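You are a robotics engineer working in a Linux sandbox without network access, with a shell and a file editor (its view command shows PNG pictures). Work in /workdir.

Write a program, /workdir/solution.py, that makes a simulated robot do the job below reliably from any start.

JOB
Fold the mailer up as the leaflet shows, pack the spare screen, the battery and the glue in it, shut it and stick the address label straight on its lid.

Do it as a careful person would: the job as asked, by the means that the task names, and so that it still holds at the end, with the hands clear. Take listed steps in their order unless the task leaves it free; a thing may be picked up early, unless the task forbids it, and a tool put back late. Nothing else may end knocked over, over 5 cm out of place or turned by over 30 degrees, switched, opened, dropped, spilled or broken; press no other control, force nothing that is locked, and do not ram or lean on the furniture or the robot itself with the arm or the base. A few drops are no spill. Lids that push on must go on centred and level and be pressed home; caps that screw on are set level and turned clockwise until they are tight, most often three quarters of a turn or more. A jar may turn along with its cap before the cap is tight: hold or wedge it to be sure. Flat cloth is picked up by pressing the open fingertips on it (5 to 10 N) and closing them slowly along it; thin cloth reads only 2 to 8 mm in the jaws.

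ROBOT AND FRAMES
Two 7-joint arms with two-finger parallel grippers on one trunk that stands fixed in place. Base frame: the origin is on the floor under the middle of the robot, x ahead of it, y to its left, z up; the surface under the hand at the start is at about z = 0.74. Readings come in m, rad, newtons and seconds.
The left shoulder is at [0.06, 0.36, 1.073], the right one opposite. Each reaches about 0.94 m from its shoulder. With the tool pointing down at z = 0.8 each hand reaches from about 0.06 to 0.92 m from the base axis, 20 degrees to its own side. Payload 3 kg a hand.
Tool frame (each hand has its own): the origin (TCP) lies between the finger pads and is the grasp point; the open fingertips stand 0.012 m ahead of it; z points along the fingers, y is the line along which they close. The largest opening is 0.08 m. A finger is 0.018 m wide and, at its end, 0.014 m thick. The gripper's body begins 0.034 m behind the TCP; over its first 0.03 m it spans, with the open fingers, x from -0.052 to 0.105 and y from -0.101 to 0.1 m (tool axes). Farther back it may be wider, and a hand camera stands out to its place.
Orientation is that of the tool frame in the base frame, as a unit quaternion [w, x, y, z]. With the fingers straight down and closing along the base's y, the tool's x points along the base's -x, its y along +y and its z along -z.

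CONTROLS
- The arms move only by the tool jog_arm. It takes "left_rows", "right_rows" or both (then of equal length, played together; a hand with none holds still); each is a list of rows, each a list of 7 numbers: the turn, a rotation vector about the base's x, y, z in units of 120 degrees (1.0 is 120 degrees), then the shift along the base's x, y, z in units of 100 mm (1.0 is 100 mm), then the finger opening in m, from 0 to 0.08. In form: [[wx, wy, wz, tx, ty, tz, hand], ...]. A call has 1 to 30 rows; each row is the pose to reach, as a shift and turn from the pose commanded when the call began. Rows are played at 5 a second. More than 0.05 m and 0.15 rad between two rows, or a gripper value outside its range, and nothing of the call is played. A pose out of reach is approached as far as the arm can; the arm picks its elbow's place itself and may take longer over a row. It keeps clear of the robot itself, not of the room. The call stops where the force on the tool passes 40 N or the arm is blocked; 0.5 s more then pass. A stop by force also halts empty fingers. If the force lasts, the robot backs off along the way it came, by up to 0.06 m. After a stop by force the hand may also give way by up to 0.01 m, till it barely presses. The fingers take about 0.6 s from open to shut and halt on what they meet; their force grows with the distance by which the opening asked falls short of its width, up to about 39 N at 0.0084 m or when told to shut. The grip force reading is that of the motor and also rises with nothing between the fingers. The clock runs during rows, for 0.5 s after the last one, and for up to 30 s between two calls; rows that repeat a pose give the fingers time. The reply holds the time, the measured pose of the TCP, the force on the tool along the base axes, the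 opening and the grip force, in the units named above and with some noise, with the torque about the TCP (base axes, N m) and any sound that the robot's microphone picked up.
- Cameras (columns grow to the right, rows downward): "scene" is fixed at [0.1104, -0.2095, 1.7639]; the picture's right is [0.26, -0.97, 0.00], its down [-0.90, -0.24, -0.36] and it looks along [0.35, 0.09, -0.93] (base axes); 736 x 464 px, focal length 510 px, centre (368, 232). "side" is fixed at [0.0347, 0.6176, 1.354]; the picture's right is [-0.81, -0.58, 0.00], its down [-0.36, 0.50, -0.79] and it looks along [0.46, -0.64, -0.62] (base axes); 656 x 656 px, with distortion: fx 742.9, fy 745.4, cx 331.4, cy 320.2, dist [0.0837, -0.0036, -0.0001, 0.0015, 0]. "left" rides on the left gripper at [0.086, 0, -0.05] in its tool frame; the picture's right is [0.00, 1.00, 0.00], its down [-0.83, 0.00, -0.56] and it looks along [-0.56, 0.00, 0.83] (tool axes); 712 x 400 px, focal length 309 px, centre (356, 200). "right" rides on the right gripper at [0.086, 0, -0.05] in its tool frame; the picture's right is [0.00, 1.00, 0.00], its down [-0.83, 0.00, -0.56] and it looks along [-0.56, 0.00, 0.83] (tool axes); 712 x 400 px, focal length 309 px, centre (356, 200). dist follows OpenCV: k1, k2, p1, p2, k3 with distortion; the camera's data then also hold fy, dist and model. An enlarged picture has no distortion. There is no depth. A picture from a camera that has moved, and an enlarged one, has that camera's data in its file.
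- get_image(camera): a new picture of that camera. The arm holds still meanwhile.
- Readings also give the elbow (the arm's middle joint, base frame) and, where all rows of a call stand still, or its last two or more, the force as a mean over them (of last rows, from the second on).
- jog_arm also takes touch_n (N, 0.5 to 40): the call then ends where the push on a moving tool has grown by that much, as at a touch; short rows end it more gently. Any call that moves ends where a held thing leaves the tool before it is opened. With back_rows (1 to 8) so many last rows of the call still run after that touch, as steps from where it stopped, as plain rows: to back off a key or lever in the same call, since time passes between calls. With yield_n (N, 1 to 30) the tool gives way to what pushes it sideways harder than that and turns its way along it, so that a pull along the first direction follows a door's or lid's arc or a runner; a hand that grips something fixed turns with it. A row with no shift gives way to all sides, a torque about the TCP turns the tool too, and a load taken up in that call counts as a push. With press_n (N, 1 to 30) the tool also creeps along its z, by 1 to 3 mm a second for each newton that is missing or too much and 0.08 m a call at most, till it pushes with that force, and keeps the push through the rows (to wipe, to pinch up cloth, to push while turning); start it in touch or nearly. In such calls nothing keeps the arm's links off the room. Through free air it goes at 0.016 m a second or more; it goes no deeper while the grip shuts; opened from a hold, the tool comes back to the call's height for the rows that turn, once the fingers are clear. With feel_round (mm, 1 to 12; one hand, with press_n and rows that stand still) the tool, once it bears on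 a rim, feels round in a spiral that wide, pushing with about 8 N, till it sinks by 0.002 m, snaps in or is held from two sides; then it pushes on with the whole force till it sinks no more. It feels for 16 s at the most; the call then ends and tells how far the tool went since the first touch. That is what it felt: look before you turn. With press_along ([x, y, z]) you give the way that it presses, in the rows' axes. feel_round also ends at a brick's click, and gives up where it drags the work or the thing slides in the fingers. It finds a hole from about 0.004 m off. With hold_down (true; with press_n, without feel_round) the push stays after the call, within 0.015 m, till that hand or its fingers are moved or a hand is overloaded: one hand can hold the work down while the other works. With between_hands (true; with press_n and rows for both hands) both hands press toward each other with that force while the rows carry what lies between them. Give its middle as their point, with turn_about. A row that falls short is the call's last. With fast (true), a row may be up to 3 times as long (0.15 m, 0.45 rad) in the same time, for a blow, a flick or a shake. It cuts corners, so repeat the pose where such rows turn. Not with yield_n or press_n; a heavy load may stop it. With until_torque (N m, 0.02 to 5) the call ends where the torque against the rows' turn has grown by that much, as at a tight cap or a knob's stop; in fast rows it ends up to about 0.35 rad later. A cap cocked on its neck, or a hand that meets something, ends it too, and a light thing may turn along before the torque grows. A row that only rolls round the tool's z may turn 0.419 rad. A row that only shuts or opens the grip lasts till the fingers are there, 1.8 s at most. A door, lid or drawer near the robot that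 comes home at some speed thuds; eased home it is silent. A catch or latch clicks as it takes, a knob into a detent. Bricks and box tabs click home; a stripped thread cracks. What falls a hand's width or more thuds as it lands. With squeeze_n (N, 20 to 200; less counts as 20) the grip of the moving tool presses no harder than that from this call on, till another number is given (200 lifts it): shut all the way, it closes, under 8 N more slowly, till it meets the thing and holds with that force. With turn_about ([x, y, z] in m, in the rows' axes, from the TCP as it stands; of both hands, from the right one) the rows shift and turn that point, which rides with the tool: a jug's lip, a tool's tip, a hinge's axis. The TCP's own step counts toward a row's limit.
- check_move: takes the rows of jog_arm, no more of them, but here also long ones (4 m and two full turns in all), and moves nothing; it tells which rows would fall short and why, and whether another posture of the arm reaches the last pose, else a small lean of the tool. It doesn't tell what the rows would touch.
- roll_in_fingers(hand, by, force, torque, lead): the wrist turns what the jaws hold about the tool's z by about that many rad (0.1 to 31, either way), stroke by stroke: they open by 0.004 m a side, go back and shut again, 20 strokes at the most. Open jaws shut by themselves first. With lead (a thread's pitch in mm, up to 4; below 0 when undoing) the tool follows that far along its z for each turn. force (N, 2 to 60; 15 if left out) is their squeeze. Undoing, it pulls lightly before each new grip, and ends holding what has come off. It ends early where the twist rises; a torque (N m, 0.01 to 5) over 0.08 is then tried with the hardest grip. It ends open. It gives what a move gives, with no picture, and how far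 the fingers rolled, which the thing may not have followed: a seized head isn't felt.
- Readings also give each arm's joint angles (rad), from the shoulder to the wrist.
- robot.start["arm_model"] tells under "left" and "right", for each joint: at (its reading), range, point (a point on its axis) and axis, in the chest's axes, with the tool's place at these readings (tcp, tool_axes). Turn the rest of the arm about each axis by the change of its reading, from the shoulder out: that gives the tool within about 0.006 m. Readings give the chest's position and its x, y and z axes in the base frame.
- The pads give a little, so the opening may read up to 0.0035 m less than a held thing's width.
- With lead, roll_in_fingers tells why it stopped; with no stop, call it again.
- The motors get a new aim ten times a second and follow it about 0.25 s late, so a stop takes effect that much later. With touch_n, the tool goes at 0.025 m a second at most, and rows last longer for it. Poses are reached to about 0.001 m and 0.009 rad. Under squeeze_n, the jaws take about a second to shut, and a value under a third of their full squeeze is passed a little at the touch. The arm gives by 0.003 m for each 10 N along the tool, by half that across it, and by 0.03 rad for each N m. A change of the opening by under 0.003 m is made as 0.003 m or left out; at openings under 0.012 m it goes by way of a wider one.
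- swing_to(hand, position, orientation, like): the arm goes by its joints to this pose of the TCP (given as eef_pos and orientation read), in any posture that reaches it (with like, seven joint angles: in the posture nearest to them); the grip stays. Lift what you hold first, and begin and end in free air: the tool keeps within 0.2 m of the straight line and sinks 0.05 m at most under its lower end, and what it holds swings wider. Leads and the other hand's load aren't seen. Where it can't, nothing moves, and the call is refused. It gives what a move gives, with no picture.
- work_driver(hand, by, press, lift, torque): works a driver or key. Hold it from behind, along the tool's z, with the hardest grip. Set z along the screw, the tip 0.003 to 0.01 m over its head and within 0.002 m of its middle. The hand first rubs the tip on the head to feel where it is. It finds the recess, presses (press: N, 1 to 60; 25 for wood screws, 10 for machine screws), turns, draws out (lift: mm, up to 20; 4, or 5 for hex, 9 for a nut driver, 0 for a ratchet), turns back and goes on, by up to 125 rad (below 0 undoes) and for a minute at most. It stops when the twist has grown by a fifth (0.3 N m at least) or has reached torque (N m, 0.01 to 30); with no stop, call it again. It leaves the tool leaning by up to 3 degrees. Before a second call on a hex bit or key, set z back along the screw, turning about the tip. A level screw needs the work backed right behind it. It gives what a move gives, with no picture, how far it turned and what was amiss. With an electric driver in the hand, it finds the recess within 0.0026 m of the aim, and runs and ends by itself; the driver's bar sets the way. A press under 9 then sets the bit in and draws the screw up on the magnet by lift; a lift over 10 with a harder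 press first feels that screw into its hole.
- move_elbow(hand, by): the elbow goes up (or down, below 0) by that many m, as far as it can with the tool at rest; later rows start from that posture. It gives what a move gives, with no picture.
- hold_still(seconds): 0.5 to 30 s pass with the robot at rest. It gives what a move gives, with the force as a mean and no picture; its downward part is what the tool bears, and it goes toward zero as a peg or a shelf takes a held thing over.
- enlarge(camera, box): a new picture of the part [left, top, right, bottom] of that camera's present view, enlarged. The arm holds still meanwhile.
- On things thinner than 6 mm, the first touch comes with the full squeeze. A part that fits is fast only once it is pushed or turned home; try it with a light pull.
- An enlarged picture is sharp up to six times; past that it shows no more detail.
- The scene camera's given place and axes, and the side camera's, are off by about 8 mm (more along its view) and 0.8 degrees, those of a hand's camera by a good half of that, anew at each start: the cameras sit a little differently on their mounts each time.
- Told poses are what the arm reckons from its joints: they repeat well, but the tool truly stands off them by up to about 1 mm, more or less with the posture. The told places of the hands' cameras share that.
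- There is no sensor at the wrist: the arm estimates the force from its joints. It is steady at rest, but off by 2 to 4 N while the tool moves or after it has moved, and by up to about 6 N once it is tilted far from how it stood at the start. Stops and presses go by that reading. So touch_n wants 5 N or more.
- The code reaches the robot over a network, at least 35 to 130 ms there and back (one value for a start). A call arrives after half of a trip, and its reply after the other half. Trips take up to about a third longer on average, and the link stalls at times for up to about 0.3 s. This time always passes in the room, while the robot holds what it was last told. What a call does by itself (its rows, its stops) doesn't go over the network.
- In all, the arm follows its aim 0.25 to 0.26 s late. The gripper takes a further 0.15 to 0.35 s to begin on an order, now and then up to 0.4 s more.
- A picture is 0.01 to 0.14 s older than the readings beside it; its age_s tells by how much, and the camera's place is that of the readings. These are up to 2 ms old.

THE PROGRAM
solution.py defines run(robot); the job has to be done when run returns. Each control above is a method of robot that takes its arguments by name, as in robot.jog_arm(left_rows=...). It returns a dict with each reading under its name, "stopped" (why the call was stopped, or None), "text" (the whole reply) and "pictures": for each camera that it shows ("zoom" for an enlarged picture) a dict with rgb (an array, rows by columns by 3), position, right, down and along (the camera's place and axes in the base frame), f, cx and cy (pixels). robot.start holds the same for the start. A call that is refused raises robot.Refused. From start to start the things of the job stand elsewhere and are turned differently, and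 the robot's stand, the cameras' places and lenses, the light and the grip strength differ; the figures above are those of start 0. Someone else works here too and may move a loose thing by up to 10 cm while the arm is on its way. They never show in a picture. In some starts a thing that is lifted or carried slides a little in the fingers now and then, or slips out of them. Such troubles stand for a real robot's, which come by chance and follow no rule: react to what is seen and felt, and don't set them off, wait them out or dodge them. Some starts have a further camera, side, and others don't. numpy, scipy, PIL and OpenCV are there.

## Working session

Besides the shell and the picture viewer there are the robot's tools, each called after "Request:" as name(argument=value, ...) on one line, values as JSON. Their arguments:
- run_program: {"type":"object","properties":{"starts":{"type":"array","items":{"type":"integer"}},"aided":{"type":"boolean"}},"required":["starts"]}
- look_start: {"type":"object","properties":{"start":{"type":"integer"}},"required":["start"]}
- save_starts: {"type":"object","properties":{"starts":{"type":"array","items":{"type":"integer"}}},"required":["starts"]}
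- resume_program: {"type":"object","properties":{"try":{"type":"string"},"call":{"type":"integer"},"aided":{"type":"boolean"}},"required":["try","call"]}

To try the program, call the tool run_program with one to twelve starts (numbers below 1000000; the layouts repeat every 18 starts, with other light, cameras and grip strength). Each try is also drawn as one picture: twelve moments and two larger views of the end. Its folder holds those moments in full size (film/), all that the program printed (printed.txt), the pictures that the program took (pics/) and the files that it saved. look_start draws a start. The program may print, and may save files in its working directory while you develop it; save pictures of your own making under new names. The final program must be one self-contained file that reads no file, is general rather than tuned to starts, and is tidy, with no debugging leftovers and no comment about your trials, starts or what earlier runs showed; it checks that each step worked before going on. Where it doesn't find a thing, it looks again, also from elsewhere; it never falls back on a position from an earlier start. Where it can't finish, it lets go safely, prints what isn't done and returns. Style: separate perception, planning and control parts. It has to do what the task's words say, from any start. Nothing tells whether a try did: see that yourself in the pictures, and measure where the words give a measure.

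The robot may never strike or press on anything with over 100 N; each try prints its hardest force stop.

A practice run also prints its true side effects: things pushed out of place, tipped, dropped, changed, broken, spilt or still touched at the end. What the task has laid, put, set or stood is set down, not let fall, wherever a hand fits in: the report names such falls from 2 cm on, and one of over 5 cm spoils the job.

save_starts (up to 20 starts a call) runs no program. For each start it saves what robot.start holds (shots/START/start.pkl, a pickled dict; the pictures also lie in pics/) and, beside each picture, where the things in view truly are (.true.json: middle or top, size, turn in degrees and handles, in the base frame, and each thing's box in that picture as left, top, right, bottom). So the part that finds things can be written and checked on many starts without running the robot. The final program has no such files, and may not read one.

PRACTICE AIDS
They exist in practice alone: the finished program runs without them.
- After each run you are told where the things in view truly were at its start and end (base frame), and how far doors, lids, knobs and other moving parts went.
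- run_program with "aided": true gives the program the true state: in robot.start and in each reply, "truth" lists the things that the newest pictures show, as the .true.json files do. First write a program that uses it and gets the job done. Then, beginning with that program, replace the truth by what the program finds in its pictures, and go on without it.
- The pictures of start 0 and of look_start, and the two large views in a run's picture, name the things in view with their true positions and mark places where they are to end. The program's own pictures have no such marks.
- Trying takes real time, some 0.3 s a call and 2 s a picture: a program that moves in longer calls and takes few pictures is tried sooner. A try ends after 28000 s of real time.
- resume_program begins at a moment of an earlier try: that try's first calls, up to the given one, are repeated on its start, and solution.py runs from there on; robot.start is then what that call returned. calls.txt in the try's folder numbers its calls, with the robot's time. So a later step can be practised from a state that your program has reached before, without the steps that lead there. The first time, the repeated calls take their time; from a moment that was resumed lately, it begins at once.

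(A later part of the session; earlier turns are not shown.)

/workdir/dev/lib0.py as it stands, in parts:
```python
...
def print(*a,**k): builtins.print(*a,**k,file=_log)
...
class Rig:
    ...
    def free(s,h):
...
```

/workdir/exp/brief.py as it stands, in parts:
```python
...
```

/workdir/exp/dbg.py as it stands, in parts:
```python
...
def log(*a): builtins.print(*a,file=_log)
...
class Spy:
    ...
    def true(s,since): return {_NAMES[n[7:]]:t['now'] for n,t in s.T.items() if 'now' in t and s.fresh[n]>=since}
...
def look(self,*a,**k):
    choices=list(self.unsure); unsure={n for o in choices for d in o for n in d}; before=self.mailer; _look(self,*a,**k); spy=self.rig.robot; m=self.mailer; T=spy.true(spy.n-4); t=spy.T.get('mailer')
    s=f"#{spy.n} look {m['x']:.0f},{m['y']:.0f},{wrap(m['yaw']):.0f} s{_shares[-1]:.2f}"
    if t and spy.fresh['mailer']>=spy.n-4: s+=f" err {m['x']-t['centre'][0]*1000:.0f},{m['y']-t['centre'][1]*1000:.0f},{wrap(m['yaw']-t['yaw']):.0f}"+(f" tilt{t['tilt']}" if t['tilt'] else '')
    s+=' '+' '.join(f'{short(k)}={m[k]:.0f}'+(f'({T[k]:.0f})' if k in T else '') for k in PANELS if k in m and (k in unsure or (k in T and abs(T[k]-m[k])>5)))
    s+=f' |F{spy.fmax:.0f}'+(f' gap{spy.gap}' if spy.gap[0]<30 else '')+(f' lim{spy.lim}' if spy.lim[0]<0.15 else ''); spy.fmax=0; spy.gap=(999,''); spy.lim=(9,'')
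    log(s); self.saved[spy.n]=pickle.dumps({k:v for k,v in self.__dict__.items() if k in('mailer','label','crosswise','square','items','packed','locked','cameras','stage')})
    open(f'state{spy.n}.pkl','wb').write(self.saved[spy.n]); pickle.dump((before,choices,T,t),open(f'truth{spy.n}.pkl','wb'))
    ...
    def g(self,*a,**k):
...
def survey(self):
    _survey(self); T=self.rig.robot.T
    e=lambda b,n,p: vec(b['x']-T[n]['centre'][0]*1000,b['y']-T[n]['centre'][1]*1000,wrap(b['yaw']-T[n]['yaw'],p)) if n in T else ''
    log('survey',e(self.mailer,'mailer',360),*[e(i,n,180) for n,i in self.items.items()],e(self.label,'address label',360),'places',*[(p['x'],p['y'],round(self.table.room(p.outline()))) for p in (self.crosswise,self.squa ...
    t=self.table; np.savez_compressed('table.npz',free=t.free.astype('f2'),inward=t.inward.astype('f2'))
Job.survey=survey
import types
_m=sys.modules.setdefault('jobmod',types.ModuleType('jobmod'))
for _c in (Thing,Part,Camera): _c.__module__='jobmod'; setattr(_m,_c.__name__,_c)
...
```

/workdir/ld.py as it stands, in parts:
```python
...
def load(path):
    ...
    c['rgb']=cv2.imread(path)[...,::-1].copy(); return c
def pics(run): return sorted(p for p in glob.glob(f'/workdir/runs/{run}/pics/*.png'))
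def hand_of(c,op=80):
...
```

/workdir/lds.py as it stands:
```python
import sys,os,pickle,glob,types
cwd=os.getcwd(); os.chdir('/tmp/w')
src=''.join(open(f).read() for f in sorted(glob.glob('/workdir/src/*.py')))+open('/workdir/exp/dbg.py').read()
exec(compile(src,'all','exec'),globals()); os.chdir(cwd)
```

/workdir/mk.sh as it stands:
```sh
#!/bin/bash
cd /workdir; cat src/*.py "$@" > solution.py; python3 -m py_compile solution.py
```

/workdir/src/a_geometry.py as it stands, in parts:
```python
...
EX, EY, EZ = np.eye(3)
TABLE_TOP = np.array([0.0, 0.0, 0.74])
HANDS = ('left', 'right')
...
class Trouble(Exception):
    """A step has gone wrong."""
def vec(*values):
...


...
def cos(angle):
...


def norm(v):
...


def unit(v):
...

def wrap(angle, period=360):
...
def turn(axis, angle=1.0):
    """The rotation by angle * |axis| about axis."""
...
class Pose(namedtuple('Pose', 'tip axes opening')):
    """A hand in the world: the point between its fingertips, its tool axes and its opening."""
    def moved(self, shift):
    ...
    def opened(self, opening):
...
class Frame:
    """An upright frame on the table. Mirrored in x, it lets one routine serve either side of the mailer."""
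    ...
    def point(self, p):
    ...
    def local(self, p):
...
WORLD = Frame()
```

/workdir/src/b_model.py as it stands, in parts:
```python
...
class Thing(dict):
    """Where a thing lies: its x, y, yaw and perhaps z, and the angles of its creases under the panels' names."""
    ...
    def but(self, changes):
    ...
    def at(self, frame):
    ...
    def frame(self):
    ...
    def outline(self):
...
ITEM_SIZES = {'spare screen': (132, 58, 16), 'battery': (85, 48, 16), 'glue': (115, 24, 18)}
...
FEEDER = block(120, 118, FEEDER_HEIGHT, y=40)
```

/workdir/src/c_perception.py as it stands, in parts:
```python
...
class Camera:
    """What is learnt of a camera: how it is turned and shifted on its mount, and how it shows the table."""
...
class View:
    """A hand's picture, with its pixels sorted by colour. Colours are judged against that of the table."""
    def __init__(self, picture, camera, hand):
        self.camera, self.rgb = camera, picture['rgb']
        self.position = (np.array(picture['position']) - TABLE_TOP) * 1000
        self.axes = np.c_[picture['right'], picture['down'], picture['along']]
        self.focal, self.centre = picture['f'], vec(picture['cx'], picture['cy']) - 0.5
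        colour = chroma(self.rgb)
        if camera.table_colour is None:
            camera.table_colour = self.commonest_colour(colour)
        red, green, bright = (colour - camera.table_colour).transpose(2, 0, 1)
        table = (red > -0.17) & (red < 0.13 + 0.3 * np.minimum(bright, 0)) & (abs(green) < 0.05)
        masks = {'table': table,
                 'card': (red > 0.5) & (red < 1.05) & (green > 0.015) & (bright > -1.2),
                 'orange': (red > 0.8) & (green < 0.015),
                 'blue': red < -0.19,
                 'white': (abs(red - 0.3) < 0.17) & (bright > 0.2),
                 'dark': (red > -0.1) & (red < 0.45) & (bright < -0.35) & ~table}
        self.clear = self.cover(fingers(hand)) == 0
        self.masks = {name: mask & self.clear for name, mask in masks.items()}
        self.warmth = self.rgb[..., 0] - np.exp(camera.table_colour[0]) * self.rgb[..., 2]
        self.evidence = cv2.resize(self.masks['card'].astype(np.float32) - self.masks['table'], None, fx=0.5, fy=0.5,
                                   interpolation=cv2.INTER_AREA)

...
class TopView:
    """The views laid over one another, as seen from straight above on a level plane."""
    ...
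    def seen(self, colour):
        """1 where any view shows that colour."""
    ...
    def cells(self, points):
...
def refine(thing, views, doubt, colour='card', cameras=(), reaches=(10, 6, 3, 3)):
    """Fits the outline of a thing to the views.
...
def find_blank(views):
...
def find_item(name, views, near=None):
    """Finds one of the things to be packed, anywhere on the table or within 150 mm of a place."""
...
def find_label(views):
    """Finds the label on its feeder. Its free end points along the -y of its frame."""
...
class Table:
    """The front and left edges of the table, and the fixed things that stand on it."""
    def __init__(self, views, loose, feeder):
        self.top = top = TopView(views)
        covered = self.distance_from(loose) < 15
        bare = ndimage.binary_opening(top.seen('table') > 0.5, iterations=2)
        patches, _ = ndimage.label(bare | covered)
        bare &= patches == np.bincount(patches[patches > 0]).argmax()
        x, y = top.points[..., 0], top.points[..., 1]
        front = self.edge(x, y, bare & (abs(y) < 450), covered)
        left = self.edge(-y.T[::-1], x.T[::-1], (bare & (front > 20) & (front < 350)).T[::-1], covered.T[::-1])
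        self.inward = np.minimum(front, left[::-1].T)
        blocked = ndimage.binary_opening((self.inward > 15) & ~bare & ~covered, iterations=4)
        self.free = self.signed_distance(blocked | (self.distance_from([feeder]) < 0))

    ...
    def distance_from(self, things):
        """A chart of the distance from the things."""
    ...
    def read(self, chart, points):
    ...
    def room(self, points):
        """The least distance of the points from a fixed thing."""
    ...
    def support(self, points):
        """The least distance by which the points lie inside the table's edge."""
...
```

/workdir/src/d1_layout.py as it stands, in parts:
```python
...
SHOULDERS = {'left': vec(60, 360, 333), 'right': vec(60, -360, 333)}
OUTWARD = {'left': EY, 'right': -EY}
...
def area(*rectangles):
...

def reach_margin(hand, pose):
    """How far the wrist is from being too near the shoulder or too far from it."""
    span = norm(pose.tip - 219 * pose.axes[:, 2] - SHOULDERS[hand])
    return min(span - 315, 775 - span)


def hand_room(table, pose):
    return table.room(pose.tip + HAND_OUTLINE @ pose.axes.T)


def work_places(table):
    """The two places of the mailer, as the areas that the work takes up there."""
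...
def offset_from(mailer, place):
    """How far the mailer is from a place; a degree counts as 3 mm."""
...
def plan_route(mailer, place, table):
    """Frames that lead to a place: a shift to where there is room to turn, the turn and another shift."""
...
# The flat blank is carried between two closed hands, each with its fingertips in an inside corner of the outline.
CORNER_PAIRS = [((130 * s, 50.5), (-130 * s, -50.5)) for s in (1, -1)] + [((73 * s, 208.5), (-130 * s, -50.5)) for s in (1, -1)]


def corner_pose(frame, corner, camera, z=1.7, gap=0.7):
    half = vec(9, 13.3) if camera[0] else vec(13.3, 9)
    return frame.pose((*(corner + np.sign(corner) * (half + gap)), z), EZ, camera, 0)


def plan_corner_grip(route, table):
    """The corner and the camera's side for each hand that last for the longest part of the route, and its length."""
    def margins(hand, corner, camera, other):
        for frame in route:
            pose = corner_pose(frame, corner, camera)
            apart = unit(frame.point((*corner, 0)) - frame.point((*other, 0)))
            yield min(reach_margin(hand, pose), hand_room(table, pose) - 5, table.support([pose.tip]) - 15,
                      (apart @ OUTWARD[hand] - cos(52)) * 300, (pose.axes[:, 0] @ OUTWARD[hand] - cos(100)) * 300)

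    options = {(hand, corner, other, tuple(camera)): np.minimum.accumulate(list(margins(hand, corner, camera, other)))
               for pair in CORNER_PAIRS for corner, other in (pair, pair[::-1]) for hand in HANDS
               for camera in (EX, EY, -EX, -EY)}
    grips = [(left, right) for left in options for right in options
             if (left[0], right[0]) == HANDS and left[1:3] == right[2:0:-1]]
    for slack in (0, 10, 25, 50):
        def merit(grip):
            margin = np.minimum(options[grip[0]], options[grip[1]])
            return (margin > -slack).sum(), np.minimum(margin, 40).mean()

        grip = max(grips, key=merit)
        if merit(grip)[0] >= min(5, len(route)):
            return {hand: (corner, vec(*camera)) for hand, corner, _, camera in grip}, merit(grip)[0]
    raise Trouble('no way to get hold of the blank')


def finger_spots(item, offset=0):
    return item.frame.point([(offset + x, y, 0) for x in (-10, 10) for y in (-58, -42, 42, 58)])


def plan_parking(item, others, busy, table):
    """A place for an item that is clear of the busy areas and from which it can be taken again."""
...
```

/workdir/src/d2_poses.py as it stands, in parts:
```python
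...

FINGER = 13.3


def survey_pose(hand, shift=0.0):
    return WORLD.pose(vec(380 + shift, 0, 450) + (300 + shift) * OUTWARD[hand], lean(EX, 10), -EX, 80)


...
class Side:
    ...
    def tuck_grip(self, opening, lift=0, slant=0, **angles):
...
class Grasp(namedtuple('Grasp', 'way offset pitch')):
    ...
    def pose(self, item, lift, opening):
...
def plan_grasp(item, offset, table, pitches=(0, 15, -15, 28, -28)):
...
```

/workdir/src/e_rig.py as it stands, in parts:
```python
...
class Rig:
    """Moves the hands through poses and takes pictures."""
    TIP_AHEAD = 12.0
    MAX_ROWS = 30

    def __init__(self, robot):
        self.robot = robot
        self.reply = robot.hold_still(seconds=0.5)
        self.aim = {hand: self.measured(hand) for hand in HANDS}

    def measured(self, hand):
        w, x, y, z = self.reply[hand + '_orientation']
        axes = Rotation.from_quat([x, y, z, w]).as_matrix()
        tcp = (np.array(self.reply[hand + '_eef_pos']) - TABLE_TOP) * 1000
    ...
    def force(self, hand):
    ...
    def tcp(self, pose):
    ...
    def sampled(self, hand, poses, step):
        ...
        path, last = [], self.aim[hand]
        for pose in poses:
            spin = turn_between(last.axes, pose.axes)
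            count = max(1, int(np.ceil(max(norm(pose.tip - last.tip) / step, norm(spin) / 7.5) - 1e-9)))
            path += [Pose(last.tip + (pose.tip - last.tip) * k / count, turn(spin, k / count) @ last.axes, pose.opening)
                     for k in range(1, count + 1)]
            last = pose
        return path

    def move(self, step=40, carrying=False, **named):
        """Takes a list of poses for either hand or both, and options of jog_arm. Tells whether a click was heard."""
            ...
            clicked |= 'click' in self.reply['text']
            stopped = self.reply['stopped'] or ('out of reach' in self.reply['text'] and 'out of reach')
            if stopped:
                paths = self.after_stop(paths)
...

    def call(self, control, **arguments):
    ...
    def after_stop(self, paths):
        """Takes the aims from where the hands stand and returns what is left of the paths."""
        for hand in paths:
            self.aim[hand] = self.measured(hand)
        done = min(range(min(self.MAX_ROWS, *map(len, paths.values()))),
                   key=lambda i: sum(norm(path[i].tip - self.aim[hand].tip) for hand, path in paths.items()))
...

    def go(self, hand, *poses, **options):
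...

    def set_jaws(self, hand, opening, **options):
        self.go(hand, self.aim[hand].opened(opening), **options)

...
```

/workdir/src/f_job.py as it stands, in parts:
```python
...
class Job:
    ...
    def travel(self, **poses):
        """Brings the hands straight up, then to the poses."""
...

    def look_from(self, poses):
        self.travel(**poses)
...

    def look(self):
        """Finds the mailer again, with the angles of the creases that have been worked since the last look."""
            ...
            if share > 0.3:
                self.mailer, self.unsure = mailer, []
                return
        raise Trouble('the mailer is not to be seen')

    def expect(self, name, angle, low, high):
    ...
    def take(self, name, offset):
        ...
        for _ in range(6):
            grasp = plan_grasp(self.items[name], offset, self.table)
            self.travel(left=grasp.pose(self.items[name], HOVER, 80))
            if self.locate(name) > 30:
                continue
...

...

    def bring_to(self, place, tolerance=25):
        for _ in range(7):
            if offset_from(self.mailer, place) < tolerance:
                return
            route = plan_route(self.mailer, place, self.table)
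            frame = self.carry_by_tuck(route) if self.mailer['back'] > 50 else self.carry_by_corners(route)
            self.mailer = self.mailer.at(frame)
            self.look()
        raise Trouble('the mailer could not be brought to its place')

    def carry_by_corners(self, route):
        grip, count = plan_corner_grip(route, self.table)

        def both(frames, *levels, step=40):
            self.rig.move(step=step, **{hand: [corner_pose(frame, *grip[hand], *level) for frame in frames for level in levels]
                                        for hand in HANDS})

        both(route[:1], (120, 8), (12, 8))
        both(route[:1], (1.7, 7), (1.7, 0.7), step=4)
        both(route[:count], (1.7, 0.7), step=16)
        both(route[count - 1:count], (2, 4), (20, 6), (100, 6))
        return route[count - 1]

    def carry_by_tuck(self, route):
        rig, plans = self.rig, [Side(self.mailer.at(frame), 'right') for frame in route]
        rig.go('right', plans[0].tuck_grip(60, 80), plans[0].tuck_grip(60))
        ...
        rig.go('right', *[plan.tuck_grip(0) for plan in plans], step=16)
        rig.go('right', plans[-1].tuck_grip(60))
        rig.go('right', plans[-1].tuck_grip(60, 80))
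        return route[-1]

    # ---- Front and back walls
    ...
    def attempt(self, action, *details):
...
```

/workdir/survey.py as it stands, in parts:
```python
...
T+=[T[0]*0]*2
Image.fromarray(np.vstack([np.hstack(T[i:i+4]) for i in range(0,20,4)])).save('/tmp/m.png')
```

```bash
cd /workdir && python3 - <<'E'
p='src/e_rig.py'; s=open(p).read()
s=s.replace('''    MAX_ROWS = 30
''','''    MAX_ROWS = 30
    GIVE = vec(0.15, 0.15, 0.3)     # mm for each newton, along the tool's axes
''')
s=s.replace('''        """Takes the aims from where the hands stand and returns what is left of the paths."""
        for hand in paths:
            self.aim[hand] = self.measured(hand)
''','''        """Reckons the aims from where the hands stand and how they are loaded. Returns what is left of the paths."""
        for hand in paths:
            here = self.measured(hand)
            self.aim[hand] = here.moved(-here.axes @ (self.GIVE * (self.force(hand) @ here.axes)))
''')
s=s.replace('''    def set_jaws(self''','''    def swing(self, hand, pose, like):
        """Goes to a pose by the joints, in the posture nearest to `like`."""
        x, y, z, w = map(float, Rotation.from_matrix(pose.axes).as_quat())
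        self.reply = self.call(self.robot.swing_to, hand=hand, position=list(map(float, self.tcp(pose) / 1000 + TABLE_TOP)),
                               orientation=[w, x, y, z], like=list(like))
        self.aim[hand] = self.measured(hand) if self.reply['stopped'] else pose.opened(self.aim[hand].opening)

    def set_jaws(self''')
open(p,'w').write(s)
p='src/d2_poses.py'; s=open(p).read()
s=s.replace('''def survey_pose(''','''HOME_POSTURE = (0.2, 0.0, 0.0, 2.3, 0.0, 0.9, -1.4)


def home_pose(hand):
    return WORLD.pose(vec(450, 0, 330) + 270 * OUTWARD[hand], EZ, OUTWARD[hand], 80)


def survey_pose(''').replace("FINGER = 13.3\n\n\nHOME","FINGER = 13.3\nHOME")
open(p,'w').write(s)
p='src/f_job.py'; s=open(p).read()
s=s.replace('''    def look_from(self''','''    def go_home(self, *hands):
        """The arms' postures drift as they work, so every step begins from the same one."""
        self.travel(**{hand: home_pose(hand) for hand in hands})
        for hand in hands:
            try:
                self.rig.swing(hand, home_pose(hand), HOME_POSTURE)
            except Trouble:
                self.rig.aim[hand] = self.rig.measured(hand)

    def look_from(self''')
s=s.replace('''                self.mailer, self.unsure = mailer, []
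                return
''','''                self.mailer, self.unsure = mailer, []
                self.go_home(*HANDS)
                return
''')
s=s.replace('''            grasp = plan_grasp(self.items[name], offset, self.table)
            self.travel(''','''            grasp = plan_grasp(self.items[name], offset, self.table)
            self.go_home('left')
            self.travel(''')
open(p,'w').write(s)
p='exp/dbg.py'; s=open(p).read()
s=s.replace("T=spy.true(spy.n-4); t=spy.T.get('mailer')","T=spy.true(spy.n-8); t=spy.T.get('mailer')").replace("spy.fresh['mailer']>=spy.n-4","spy.fresh['mailer']>=spy.n-8")
s=s.replace("    t=self.table; np.savez","    pickle.dump({k:v for k,v in self.__dict__.items() if k in('mailer','label','crosswise','square','items','cameras')},open(f'state{self.rig.robot.n}.pkl','wb'))\n    t=self.table; np.savez")
open(p,'w').write(s)
E
cat > exp/off.py <<'E'
exec(open('/workdir/lds.py').read())
import json
from PIL import Image
def pic(path):
    d=json.load(open(path[:-3]+'json')); d['rgb']=np.array(Image.open(path).convert('RGB')); return d
def load_table(f):
    t=Table.__new__(Table); t.top=TopView([]); d=np.load(f); t.free,t.inward=d['free'].astype(float),d['inward'].astype(float); return t
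def from_pics(folder,k):
    cams={h:Camera() for h in HANDS}; views=[]
    for f in sorted(glob.glob(folder+'/pics/*.png'))[:12]:
        n,h=os.path.basename(f)[:-4].split('_')
        if h in HANDS and 0<int(n)<=7:
            p=pic(f); A=np.c_[p['right'],p['down'],p['along']]@np.linalg.inv(np.c_[(0,1,0),(-.83,0,-.56),(-.56,0,.83)])
            tip=(np.array(p['position'])-TABLE_TOP)*1000-A@vec(86,0,-62); views.append(View(p,cams[h],Pose(tip,A,80)))
    m=find_blank(views); m,_=refine(m,views,dict(x=20,y=20,yaw=5)); items={n:find_item(n,views) for n in ITEM_SIZES}; label=find_label(views)
    t=Table(views,[m,*items.values()],Thing(FEEDER,label))
    os.makedirs(f'/workdir/lay/{k}',exist_ok=True); np.savez_compressed(f'/workdir/lay/{k}/table.npz',free=t.free.astype('f2'),inward=t.inward.astype('f2'))
    pickle.dump(dict(mailer=m,items=items,label=label),open(f'/workdir/lay/{k}/state.pkl','wb'))
def layout(k):
    s=pickle.load(open(f'/workdir/lay/{k}/state.pkl','rb')); s['table']=load_table(f'/workdir/lay/{k}/table.npz'); return types.SimpleNamespace(**s)
def layouts(): return sorted(int(k) for k in os.listdir('/workdir/lay'))
def draw(t,things,tag=''):
    im=np.full(t.free.shape+(3,),(90,120,170),np.uint8); im[t.inward<0]=40; im[t.free<0]=(230,230,230)
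    for th,c in things:
        if isinstance(th,np.ndarray): im[th]=(im[th]*0.6+np.array(c)*0.4); continue
        for p in t.top.cells(th.outline()).round().astype(int):
            if 0<=p[0]<im.shape[0] and 0<=p[1]<im.shape[1]: im[p[0],p[1]]=c
    im=np.ascontiguousarray(im[20:290,60:540][::-1,::-1]); cv2.putText(im,str(tag),(5,20),0,0.7,(255,255,0),2); return im
def sheet(ims,cols=3,f='/tmp/m.png'):
    ims=ims+[ims[0]*0]*(-len(ims)%cols); Image.fromarray(np.vstack([np.hstack(ims[i:i+cols]) for i in range(0,len(ims),cols)])).save(f)
E
cat > /tmp/a.py <<'E'
exec(open('/workdir/exp/off.py').read())
for k in range(9): from_pics(f'/workdir/runs/095_start{k}',k)
for k in (1,5,12): from_pics(f'/workdir/runs/121_start{k}',k)
ims=[]
for k in layouts():
    L=layout(k); t=L.table; c,sq=work_places(t); busy=[c,sq]
    for start, place in ((L.mailer,c),(L.mailer.but(c),sq)):
        shape = start if place is c else Thing(area((-230, 230, -70, 110)), start)
        busy += map(shape.at, plan_route(shape, place, t))
    ims.append(draw(t,[(t.distance_from(busy)<0,(255,0,0)),(L.mailer,(255,200,100)),*[(i,(0,255,0)) for i in L.items.values()]],k))
sheet(ims)
E
python3 /tmp/a.py
```

```text
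(no output)
```

View /tmp/m.png

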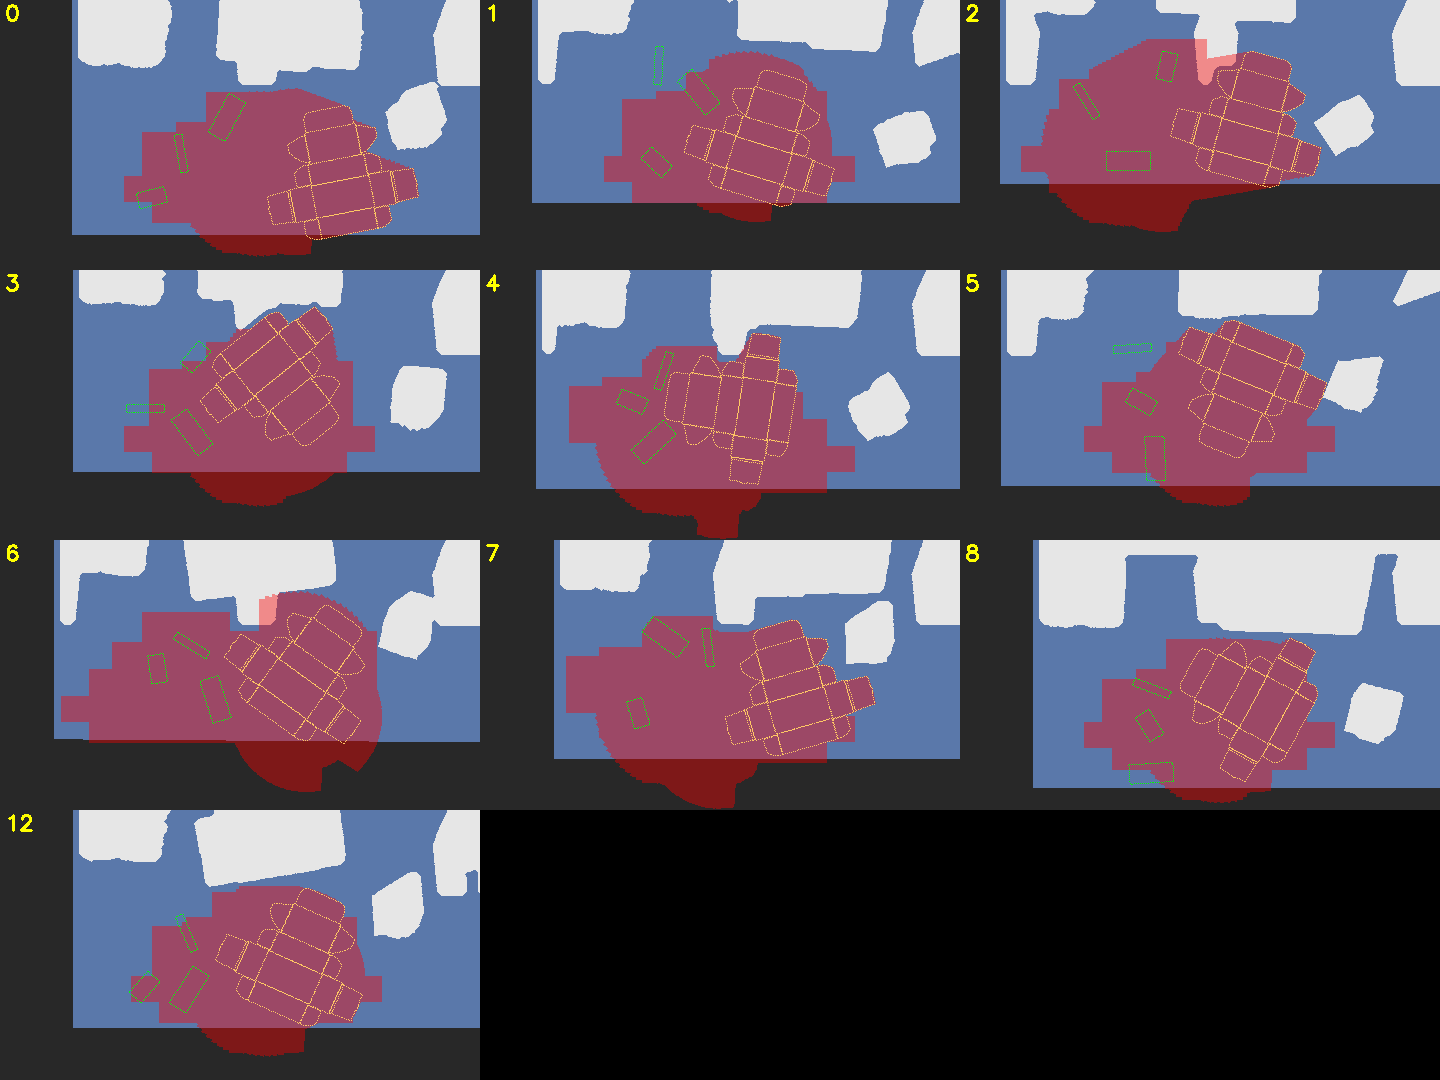

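```bash
cd /workdir && cat > /tmp/a.py <<'E'
exec(open('/workdir/exp/off.py').read())
L=layout(12); t=L.table; c,sq=work_places(t); busy=[c,sq]
for start, place in ((L.mailer,c),(L.mailer.but(c),sq)):
    shape = start if place is c else Thing(area((-230, 230, -70, 110)), start)
    busy += map(shape.at, plan_route(shape, place, t))
I=dict(L.items)
for n in ('battery','glue','spare screen'):
    t0=time.time(); I[n]=plan_parking(I[n],[v for k,v in I.items() if k!=n],busy,t); print(n,dict(I[n]),time.time()-t0)
s=pickle.load(open('/workdir/runs/121_start12/state63.pkl','rb')); print({k:dict(v) for k,v in s['items'].items()})
E
python3 /tmp/a.py; sed -n '8,56p' runs/121_start12/calls.txt | awk '{printf "%s:%s ",$1,substr($4,1,3)}'
```

```text
battery {'x': 440, 'y': 500, 'yaw': 0} 0.4153149127960205
glue {'x': 600, 'y': 520, 'yaw': 0} 0.34577369689941406
spare screen {'x': 440, 'y': 500, 'yaw': 0} 0.4629783630371094
{'spare screen': {'x': np.float64(452.19587071552746), 'y': np.float64(501.6321513551185), 'yaw': np.float64(179.32226584514817)}, 'battery': {'x': np.float64(439.9133264790008), 'y': np.float64(500.01257357959315), 'yaw': np.float64(179.87498184508644)}, 'glue': {'x': np.float64(599.9812990391142), 'y': np.float64(519.8710120642835), 'yaw': np.float64(0.10684690157002663)}}
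8:jog 9:get 10:jog 11:get 12:jog 13:jog 14:jog 15:jog 16:jog 17:jog 18:jog 19:hol 20:jog 21:get 22:jog 23:get 24:jog 25:get 26:jog 27:jog 28:jog 29:get 30:jog 31:get 32:jog 33:get 34:jog 35:jog 36:jog 37:jog 38:jog 39:jog 40:jog 41:hol 42:jog 43:get 44:jog 45:get 46:jog 47:get 48:jog 49:jog 50:jog 51:jog 52:jog 53:jog 54:jog 55:hol 56:jog 
```

```bash
cd /workdir && python3 - <<'E'
p='src/c_perception.py'; s=open(p).read()
s=s.replace("""                 'dark': (red > -0.1) & (red < 0.45) & (bright < -0.35) & ~table}""","""                 'dark': (red > -0.1) & (red < 0.45) & (bright < -0.35) & ~table,
                 'any': True}""")
s=s.replace("ndimage.binary_opening((self.inward > 15) & ~bare & ~covered, iterations=4)","ndimage.binary_opening((self.inward > 15) & ~bare & ~covered & (top.seen('any') > 0.5), iterations=4)")
open(p,'w').write(s)
p='src/d1_layout.py'; s=open(p).read()
a=s.index("def finger_spots")
s=s[:a]+'''def footprint(item, fingers_too=False):
    """Points all over the ground under an item, and with that the ground that the fingers need to take it."""
    length, width = item.parts['body'].corners.max(axis=0) + (0, 28 * fingers_too)
    return item.frame.point(list(itertools.product(np.linspace(-length, length, 9), np.linspace(-width, width, 7), [0])))


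def plan_parking(item, others, busy, table):
    """A place for an item that is clear of the busy areas and from which it can be taken again."""
    chart, neighbours = table.distance_from(busy), table.distance_from(others)

    def cost(place):
        ground, pose = footprint(place), place.frame.pose((0, 0, 10), EZ, EX, 0)
        margins = (table.read(chart, ground) - 20, table.support(ground) - 12, table.room(ground) - 50,
                   reach_margin('left', pose) - 20, table.read(neighbours, footprint(place, True)) - 10,
                   table.read(neighbours, ground) - 35)
        return (-20 * np.minimum(margins, 0).sum() - np.minimum(margins, 30).sum()
                + norm(place.frame.origin - item.frame.origin) / 20)

    return min((item.but(dict(x=x, y=y, yaw=yaw)) for x in range(300, 821, 20) for y in range(200, 661, 20)
                for yaw in (0, 90)), key=cost)
'''
open(p,'w').write(s)
E
cat > /tmp/a.py <<'E'
exec(open('/workdir/exp/off.py').read())
for k in (0,2,3,4,6,7,8): from_pics(f'/workdir/runs/095_start{k}',k)
for k in (1,5,12): from_pics(f'/workdir/runs/121_start{k}',k)
E
python3 /tmp/a.py; cat > exp/plans.py <<'E'
exec(open('/workdir/exp/off.py').read())
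ims=[]
for k in [int(a) for a in sys.argv[1:]] or layouts():
    L=layout(k); t=L.table; c,sq=work_places(t); busy=[c,sq]
    for start, place in ((L.mailer,c),(L.mailer.but(c),sq)):
        shape = start if place is c else Thing(area((-230, 230, -70, 110)), start)
        busy += map(shape.at, plan_route(shape, place, t))
    I=dict(L.items); chart=t.distance_from(busy)
    for _ in range(5):
        w=[n for n,i in I.items() if t.read(chart,i.outline())<12]
        if not w: break
        n=max(w,key=lambda n:I[n]['y']); I[n]=plan_parking(I[n],[v for j,v in I.items() if j!=n],busy,t)
    m=L.mailer; out=[]
    for _ in range(7):
        if offset_from(m,c)<12: break
        r=plan_route(m,c,t)
        try: g,n=plan_corner_grip(r,t)
        except Trouble: out.append('NONE'); break
        P={h:[corner_pose(f,*g[h]) for f in r[:n]] for h in HANDS}
        out.append(f"{n}/{len(r)} room{min(hand_room(t,p) for h in HANDS for p in P[h]):.0f} reach{min(reach_margin(h,p) for h in HANDS for p in P[h]):.0f} sup{min(t.support([p.tip]) for h in HANDS for p in P[h]):.0f}"); m=m.at(r[n-1])
    print(k,(c['x'],c['y']),(sq['x'],sq['y']),w,out)
    ims.append(draw(t,[(chart<0,(255,0,0)),(L.mailer,(255,200,100)),*[(i,(0,255,0)) for i in I.values()]],k)[::3,::3] if 0 else cv2.resize(draw(t,[(chart<0,(255,0,0)),(L.mailer,(255,200,100)),*[(i,(0,255,0)) for i in I.values()]],k),None,fx=.66,fy=.66,interpolation=cv2.INTER_AREA))
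sheet(ims,4)
E
python3 exp/plans.py
```

```text
0 (470, -30) (450, 20) [] ['19/34 room15 reach106 sup28', '17/17 room40 reach58 sup88']
1 (560, -30) (470, 20) [] ['22/29 room90 reach70 sup23', '9/9 room42 reach73 sup82']
2 (620, -30) (500, 60) [] ['25/32 room8 reach80 sup25', '9/9 room42 reach18 sup85']
3 (560, -30) (470, 20) [] ['24/37 room53 reach71 sup70', '15/15 room118 reach110 sup52']
4 (510, -30) (460, 30) [] ['7/7 room139 reach109 sup57']
5 (520, -30) (470, 20) [] ['30/30 room-18 reach74 sup53']
6 (570, -10) (470, 20) [] ['15/36 room28 reach143 sup35', '13/22 room57 reach147 sup58', '10/11 room8 reach67 sup86', '4/4 room80 reach154 sup59']
7 (510, -30) (470, 20) [] ['28/28 room15 reach55 sup80']
8 (440, -30) (390, 20) [] ['17/17 room7 reach43 sup127']
12 (510, -60) (440, 0) [] ['21/29 room26 reach35 sup34', '10/10 room21 reach100 sup63']
```

View /tmp/m.png

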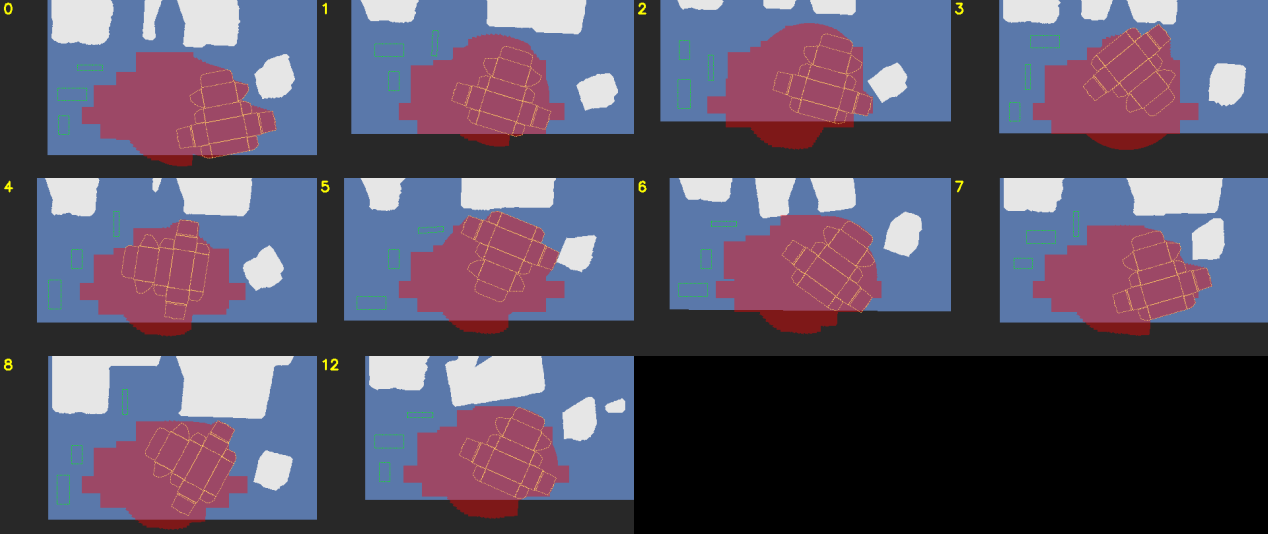

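```bash
cd /workdir && python3 - <<'E'
p='src/d1_layout.py'; s=open(p).read()
a=s.index("def reach_margin"); b=s.index("def hand_room")
s=s[:a]+'''def wrist(hand, pose):
    """The wrist as seen from the shoulder."""
    return pose.tip - 219 * pose.axes[:, 2] - SHOULDERS[hand]


def reach_margin(hand, pose):
    """How far the wrist is from being too near the shoulder or too far from it."""
    span = norm(wrist(hand, pose))
    return min(span - 315, 775 - span)


def kept_from_shoulder(hand, pose, span):
    """The pose, moved outward on the level if that is needed to keep the wrist so far from the shoulder."""
    x, y, z = wrist(hand, pose)
    lack = np.sqrt(max(0, span ** 2 - z ** 2)) - np.hypot(x, y)
    return pose.moved(max(0, lack) * unit((x, y, 0)))


'''+s[b:]
a=s.index("def plan_corner_grip"); b=s.index("def footprint")
s=s[:a]+'''def corner_margins(hand, corner, camera, route, table):
    """How amply a hand can keep its fingertips in a corner, at each frame of a route."""
    poses = [corner_pose(frame, corner, camera) for frame in route]
    return np.array([min(reach_margin(hand, pose), hand_room(table, pose) - 10, table.support([pose.tip]) - 15,
                         (pose.axes[:, 0] @ OUTWARD[hand] - cos(100)) * 200) for pose in poses])


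def plan_corner_grip(route, table):
    """The corner and the camera's side for each hand that last for the longest part of the route, and that part."""
    options = []
    for pair in CORNER_PAIRS + [pair[::-1] for pair in CORNER_PAIRS]:
        apart = np.array([(frame.axes[1, :2] @ unit(np.subtract(*pair)) - cos(52)) * 200 for frame in route])
        if apart[0] < -10:
            continue
        choices = [[(corner, camera, corner_margins(hand, corner, camera, route, table)) for camera in CAMERA_SIDES]
                   for hand, corner in zip(HANDS, pair)]
        for left, right in itertools.product(*choices):
            margins = np.minimum.accumulate(np.min([apart, left[2], right[2]], axis=0))
            options.append((margins, {'left': left[:2], 'right': right[:2]}))
    for slack in (0, 10):
        margins, grip = max(options, key=lambda option: ((option[0] > -slack).sum(), np.minimum(option[0], 40).mean()))
        count = (margins > -slack).sum()
        if count >= min(5, len(route)):
            return grip, route[:count]
    return None


def plan_shove(mailer, place, table):
    """Where two hands find no room, one pushes the blank straight on toward its middle, to where they do."""
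    start, options = mailer.frame, []
    outline = start.local(mailer.outline())
    for (corner, way), length, hand, camera in itertools.product(SHOVES, (40, 70, 100), HANDS, CAMERA_SIDES):
        route = [Frame(*start.point(way * ahead)[:2], start.yaw) for ahead in range(0, length + 1, 10)]
        margin = min(corner_margins(hand, corner, camera, route, table).min(), table.support([route[-1].origin]) - 50,
                     table.room(route[-1].point(outline)) - min(10, table.room(start.point(outline))))
        if margin > -10:
            options.append((norm(route[-1].origin - place.frame.origin) - 3 * min(margin, 20), {hand: (corner, camera)}, route))
    for _, grip, route in sorted(options, key=lambda option: option[0]):
        if plan_corner_grip(plan_route(mailer.at(route[-1]), place, table), table):
            return grip, route
    raise Trouble('there is no way to get hold of the blank')


'''+s[b:]
s=s.replace('''for s in (1, -1)]


def corner_pose''','''for s in (1, -1)]
SHOVES = [((130, 50.5), -EX), ((-130, 50.5), EX), ((0, -113), EY), ((0, 267.5), -EY)]
CAMERA_SIDES = (EX, EY, -EX, -EY)


def corner_pose''')
s=s.replace('''        ground, pose = footprint(place), place.frame.pose((0, 0, 10), EZ, EX, 0)
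''','''        ground, pose = footprint(place), place.frame.pose((0, 0, 80), EZ, EX * np.sign(place['yaw'] - 45), 0)
''').replace("table.support(ground) - 12, table.room(ground) - 50,","table.support(ground) - 12, hand_room(table, pose) - 30,")
open(p,'w').write(s)

p='src/f_job.py'; s=open(p).read()
a=s.index("    def bring_to"); b=s.index("    def carry_by_tuck")
s=s[:a]+'''    def bring_to(self, place, tolerance=25):
        for _ in range(8):
            if offset_from(self.mailer, place) < tolerance:
                return
            self.attempt(self.carry_by_tuck if self.mailer['back'] > 50 else self.carry_by_corners, place)
            self.look()
        raise Trouble('the mailer could not be brought to its place')

    def carry_by_corners(self, place):
        grip, route = (plan_corner_grip(plan_route(self.mailer, place, self.table), self.table)
                       or plan_shove(self.mailer, place, self.table))

        def move(frames, *levels, step=32):
            self.rig.move(step=step, **{hand: [corner_pose(frame, *grip[hand], *level) for frame in frames for level in levels]
                                        for hand in grip})

        move(route[:1], (120, 8), (12, 8))
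        move(route[:1], (1.7, 7), (1.7, 0.7), step=4)
        for stretch in np.array_split(route, len(route) // 10 + 1):
            move(stretch, (1.7, 0.7), step=16)
            self.mailer = self.mailer.at(stretch[-1])
        move(route[-1:], (2, 4), (20, 6), (100, 6))

'''+s[b:]
s=s.replace('''    def carry_by_tuck(self, route):
        rig, plans''','''    def carry_by_tuck(self, place):
        route = plan_route(self.mailer, place, self.table)
        rig, plans''').replace('''        rig.go('right', plans[-1].tuck_grip(60))
        rig.go('right', plans[-1].tuck_grip(60, 80))
        return route[-1]
''','''        self.mailer = self.mailer.at(route[-1])
        rig.go('right', plans[-1].tuck_grip(60))
        rig.go('right', plans[-1].tuck_grip(60, 80))
''')
open(p,'w').write(s)

p='src/e_rig.py'; s=open(p).read()
s=s.replace('''            path += [Pose(last.tip + (pose.tip - last.tip) * k / count, turn(spin, k / count) @ last.axes, pose.opening)
                     for k in range(1, count + 1)]
''','''            span = min(335, norm(wrist(hand, last)), norm(wrist(hand, pose)))
            path += [kept_from_shoulder(hand, Pose(last.tip + (pose.tip - last.tip) * part, turn(spin, part) @ last.axes, pose.opening), span)
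                     for part in np.linspace(0, 1, count + 1)[1:]]
''').replace("def move(self, step=40,","def move(self, step=32,").replace("norm(spin) / 7.5","norm(spin) / 7")
s=s.replace('''            stopped = self.reply['stopped'] or ('out of reach' in self.reply['text'] and 'out of reach')
''','''            short = max(norm(self.measured(hand).tip - path[:self.MAX_ROWS][-1].tip) for hand, path in paths.items())
            stopped = self.reply['stopped'] or ('out of reach' in self.reply['text'] and short > 8 and 'out of reach')
''')
open(p,'w').write(s)

p='exp/plans.py'; s=open(p).read()
s=s.replace('''        try: g,n=plan_corner_grip(r,t)
''','''        try: g,rr=plan_corner_grip(r,t) or plan_shove(m,c,t); n=len(rr); r=rr if len(g)==1 else r
''').replace("for f in r[:n]] for h in HANDS}","for f in r[:n]] for h in g}").replace("for h in HANDS for p in P[h]","for h in g for p in P[h]").replace('''f"{n}/''','''f"{'SHOVE' if len(g)==1 else ''}{n}/''')
open(p,'w').write(s)
p='exp/dbg.py'; s=open(p).read()
s=s.replace("import types\n","""_locate=Job.locate
def locate(self,name):
    d=_locate(self,name); spy=self.rig.robot; t=spy.T.get(name); i=self.items[name]
    e=vec(i['x']-t['centre'][0]*1000,i['y']-t['centre'][1]*1000,wrap(i['yaw']-t['yaw'],180)) if t else vec(0,0,0)
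    if d>12 or abs(e).max()>3.5: log(f'located #{spy.n} {name} moved {d:.0f} err',e)
    return d
Job.locate=locate
import types
""")
open(p,'w').write(s)
E
time python3 exp/plans.py
```

```text
0 (470, -30) (450, 20) [] ['19/34 room15 reach106 sup28', '17/17 room40 reach58 sup88']
1 (560, -30) (470, 20) [] ['22/29 room90 reach70 sup23', '9/9 room42 reach73 sup82']
2 (620, -30) (500, 60) [] ['14/32 room12 reach80 sup25', '20/20 room14 reach13 sup85']
3 (560, -30) (470, 20) [] ['24/37 room53 reach71 sup70', '15/15 room118 reach110 sup52']
4 (510, -30) (460, 30) [] ['7/7 room139 reach109 sup57']
5 (520, -30) (470, 20) [] ['NONE']
6 (570, -10) (470, 20) [] ['15/36 room28 reach143 sup35', '13/22 room57 reach147 sup58', '9/11 room12 reach77 sup86', '5/5 room80 reach143 sup53']
7 (510, -30) (470, 20) [] ['28/28 room15 reach55 sup80']
8 (440, -30) (390, 20) [] ['9/17 room10 reach103 sup145', '10/10 room56 reach44 sup131']
12 (510, -60) (440, 0) [] ['21/29 room26 reach35 sup34', '10/10 room21 reach100 sup63']
real	0m21.468s
user	0m20.805s
sys	0m0.287s
```

```bash
cd /workdir && cat > /tmp/a.py <<'E'
exec(open('/workdir/exp/off.py').read())
L=layout(5); t=L.table; c,sq=work_places(t); m=L.mailer; start=m.frame; outline = start.local(m.outline())
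print('room now',t.room(m.outline()))
for (corner, way), hand, camera in itertools.product(SHOVES, HANDS, CAMERA_SIDES):
    route = [Frame(*start.point(way * ahead)[:2], start.yaw) for ahead in range(0, 71, 10)]
    p=corner_pose(start,corner,camera)
    if p.axes[:, 0] @ OUTWARD[hand]>-.3: print(corner,hand,camera,round(reach_margin(hand,p)),round(hand_room(t,p)),round(corner_margins(hand, corner, camera, route, t).min()),round(t.room(route[-1].point(outline))))
E
python3 /tmp/a.py
```

```text
room now 3.4253756290429074
(130, 50.5) left [1. 0. 0.] 82 61 51 -48
(130, 50.5) left [0. 1. 0.] 78 92 69 -48
(130, 50.5) right [-1. -0. -0.] 38 61 38 -48
(130, 50.5) right [-0. -1. -0.] 32 46 32 -48
(-130, 50.5) left [1. 0. 0.] 4 54 4 -20
(-130, 50.5) left [0. 1. 0.] -2 46 -2 -20
(-130, 50.5) right [-1. -0. -0.] 219 41 31 -20
(-130, 50.5) right [-0. -1. -0.] 220 46 36 -20
(0, -113) left [1. 0. 0.] -128 -55 -128 27
(0, -113) left [0. 1. 0.] -124 -14 -124 27
(0, -113) right [-1. -0. -0.] 8 -55 -65 27
(0, -113) right [-0. -1. -0.] 11 -61 -71 27
(0, 267.5) left [1. 0. 0.] 204 290 76 -49
(0, 267.5) left [0. 1. 0.] 208 303 80 -49
(0, 267.5) right [-1. -0. -0.] 199 286 76 -49
(0, 267.5) right [-0. -1. -0.] 200 269 80 -49
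```

```bash
cd /workdir && python3 - <<'E'
p='src/d1_layout.py'; s=open(p).read()
s=s.replace("table.room(route[-1].point(outline)) - min(10, table.room(start.point(outline))))","(table.room(route[-1].point(outline)) - 5) / 3)").replace("(40, 70, 100), HANDS","(40, 60, 90), HANDS")
open(p,'w').write(s)
E
python3 exp/plans.py 5; sed -i 's/if e and max/if e and max/' exp/brief.py; ./mk.sh exp/dbg.py
```

```text
5 (520, -30) (470, 20) [] ['SHOVE5/5 room54 reach4 sup239', '28/28 room14 reach68 sup23']
```

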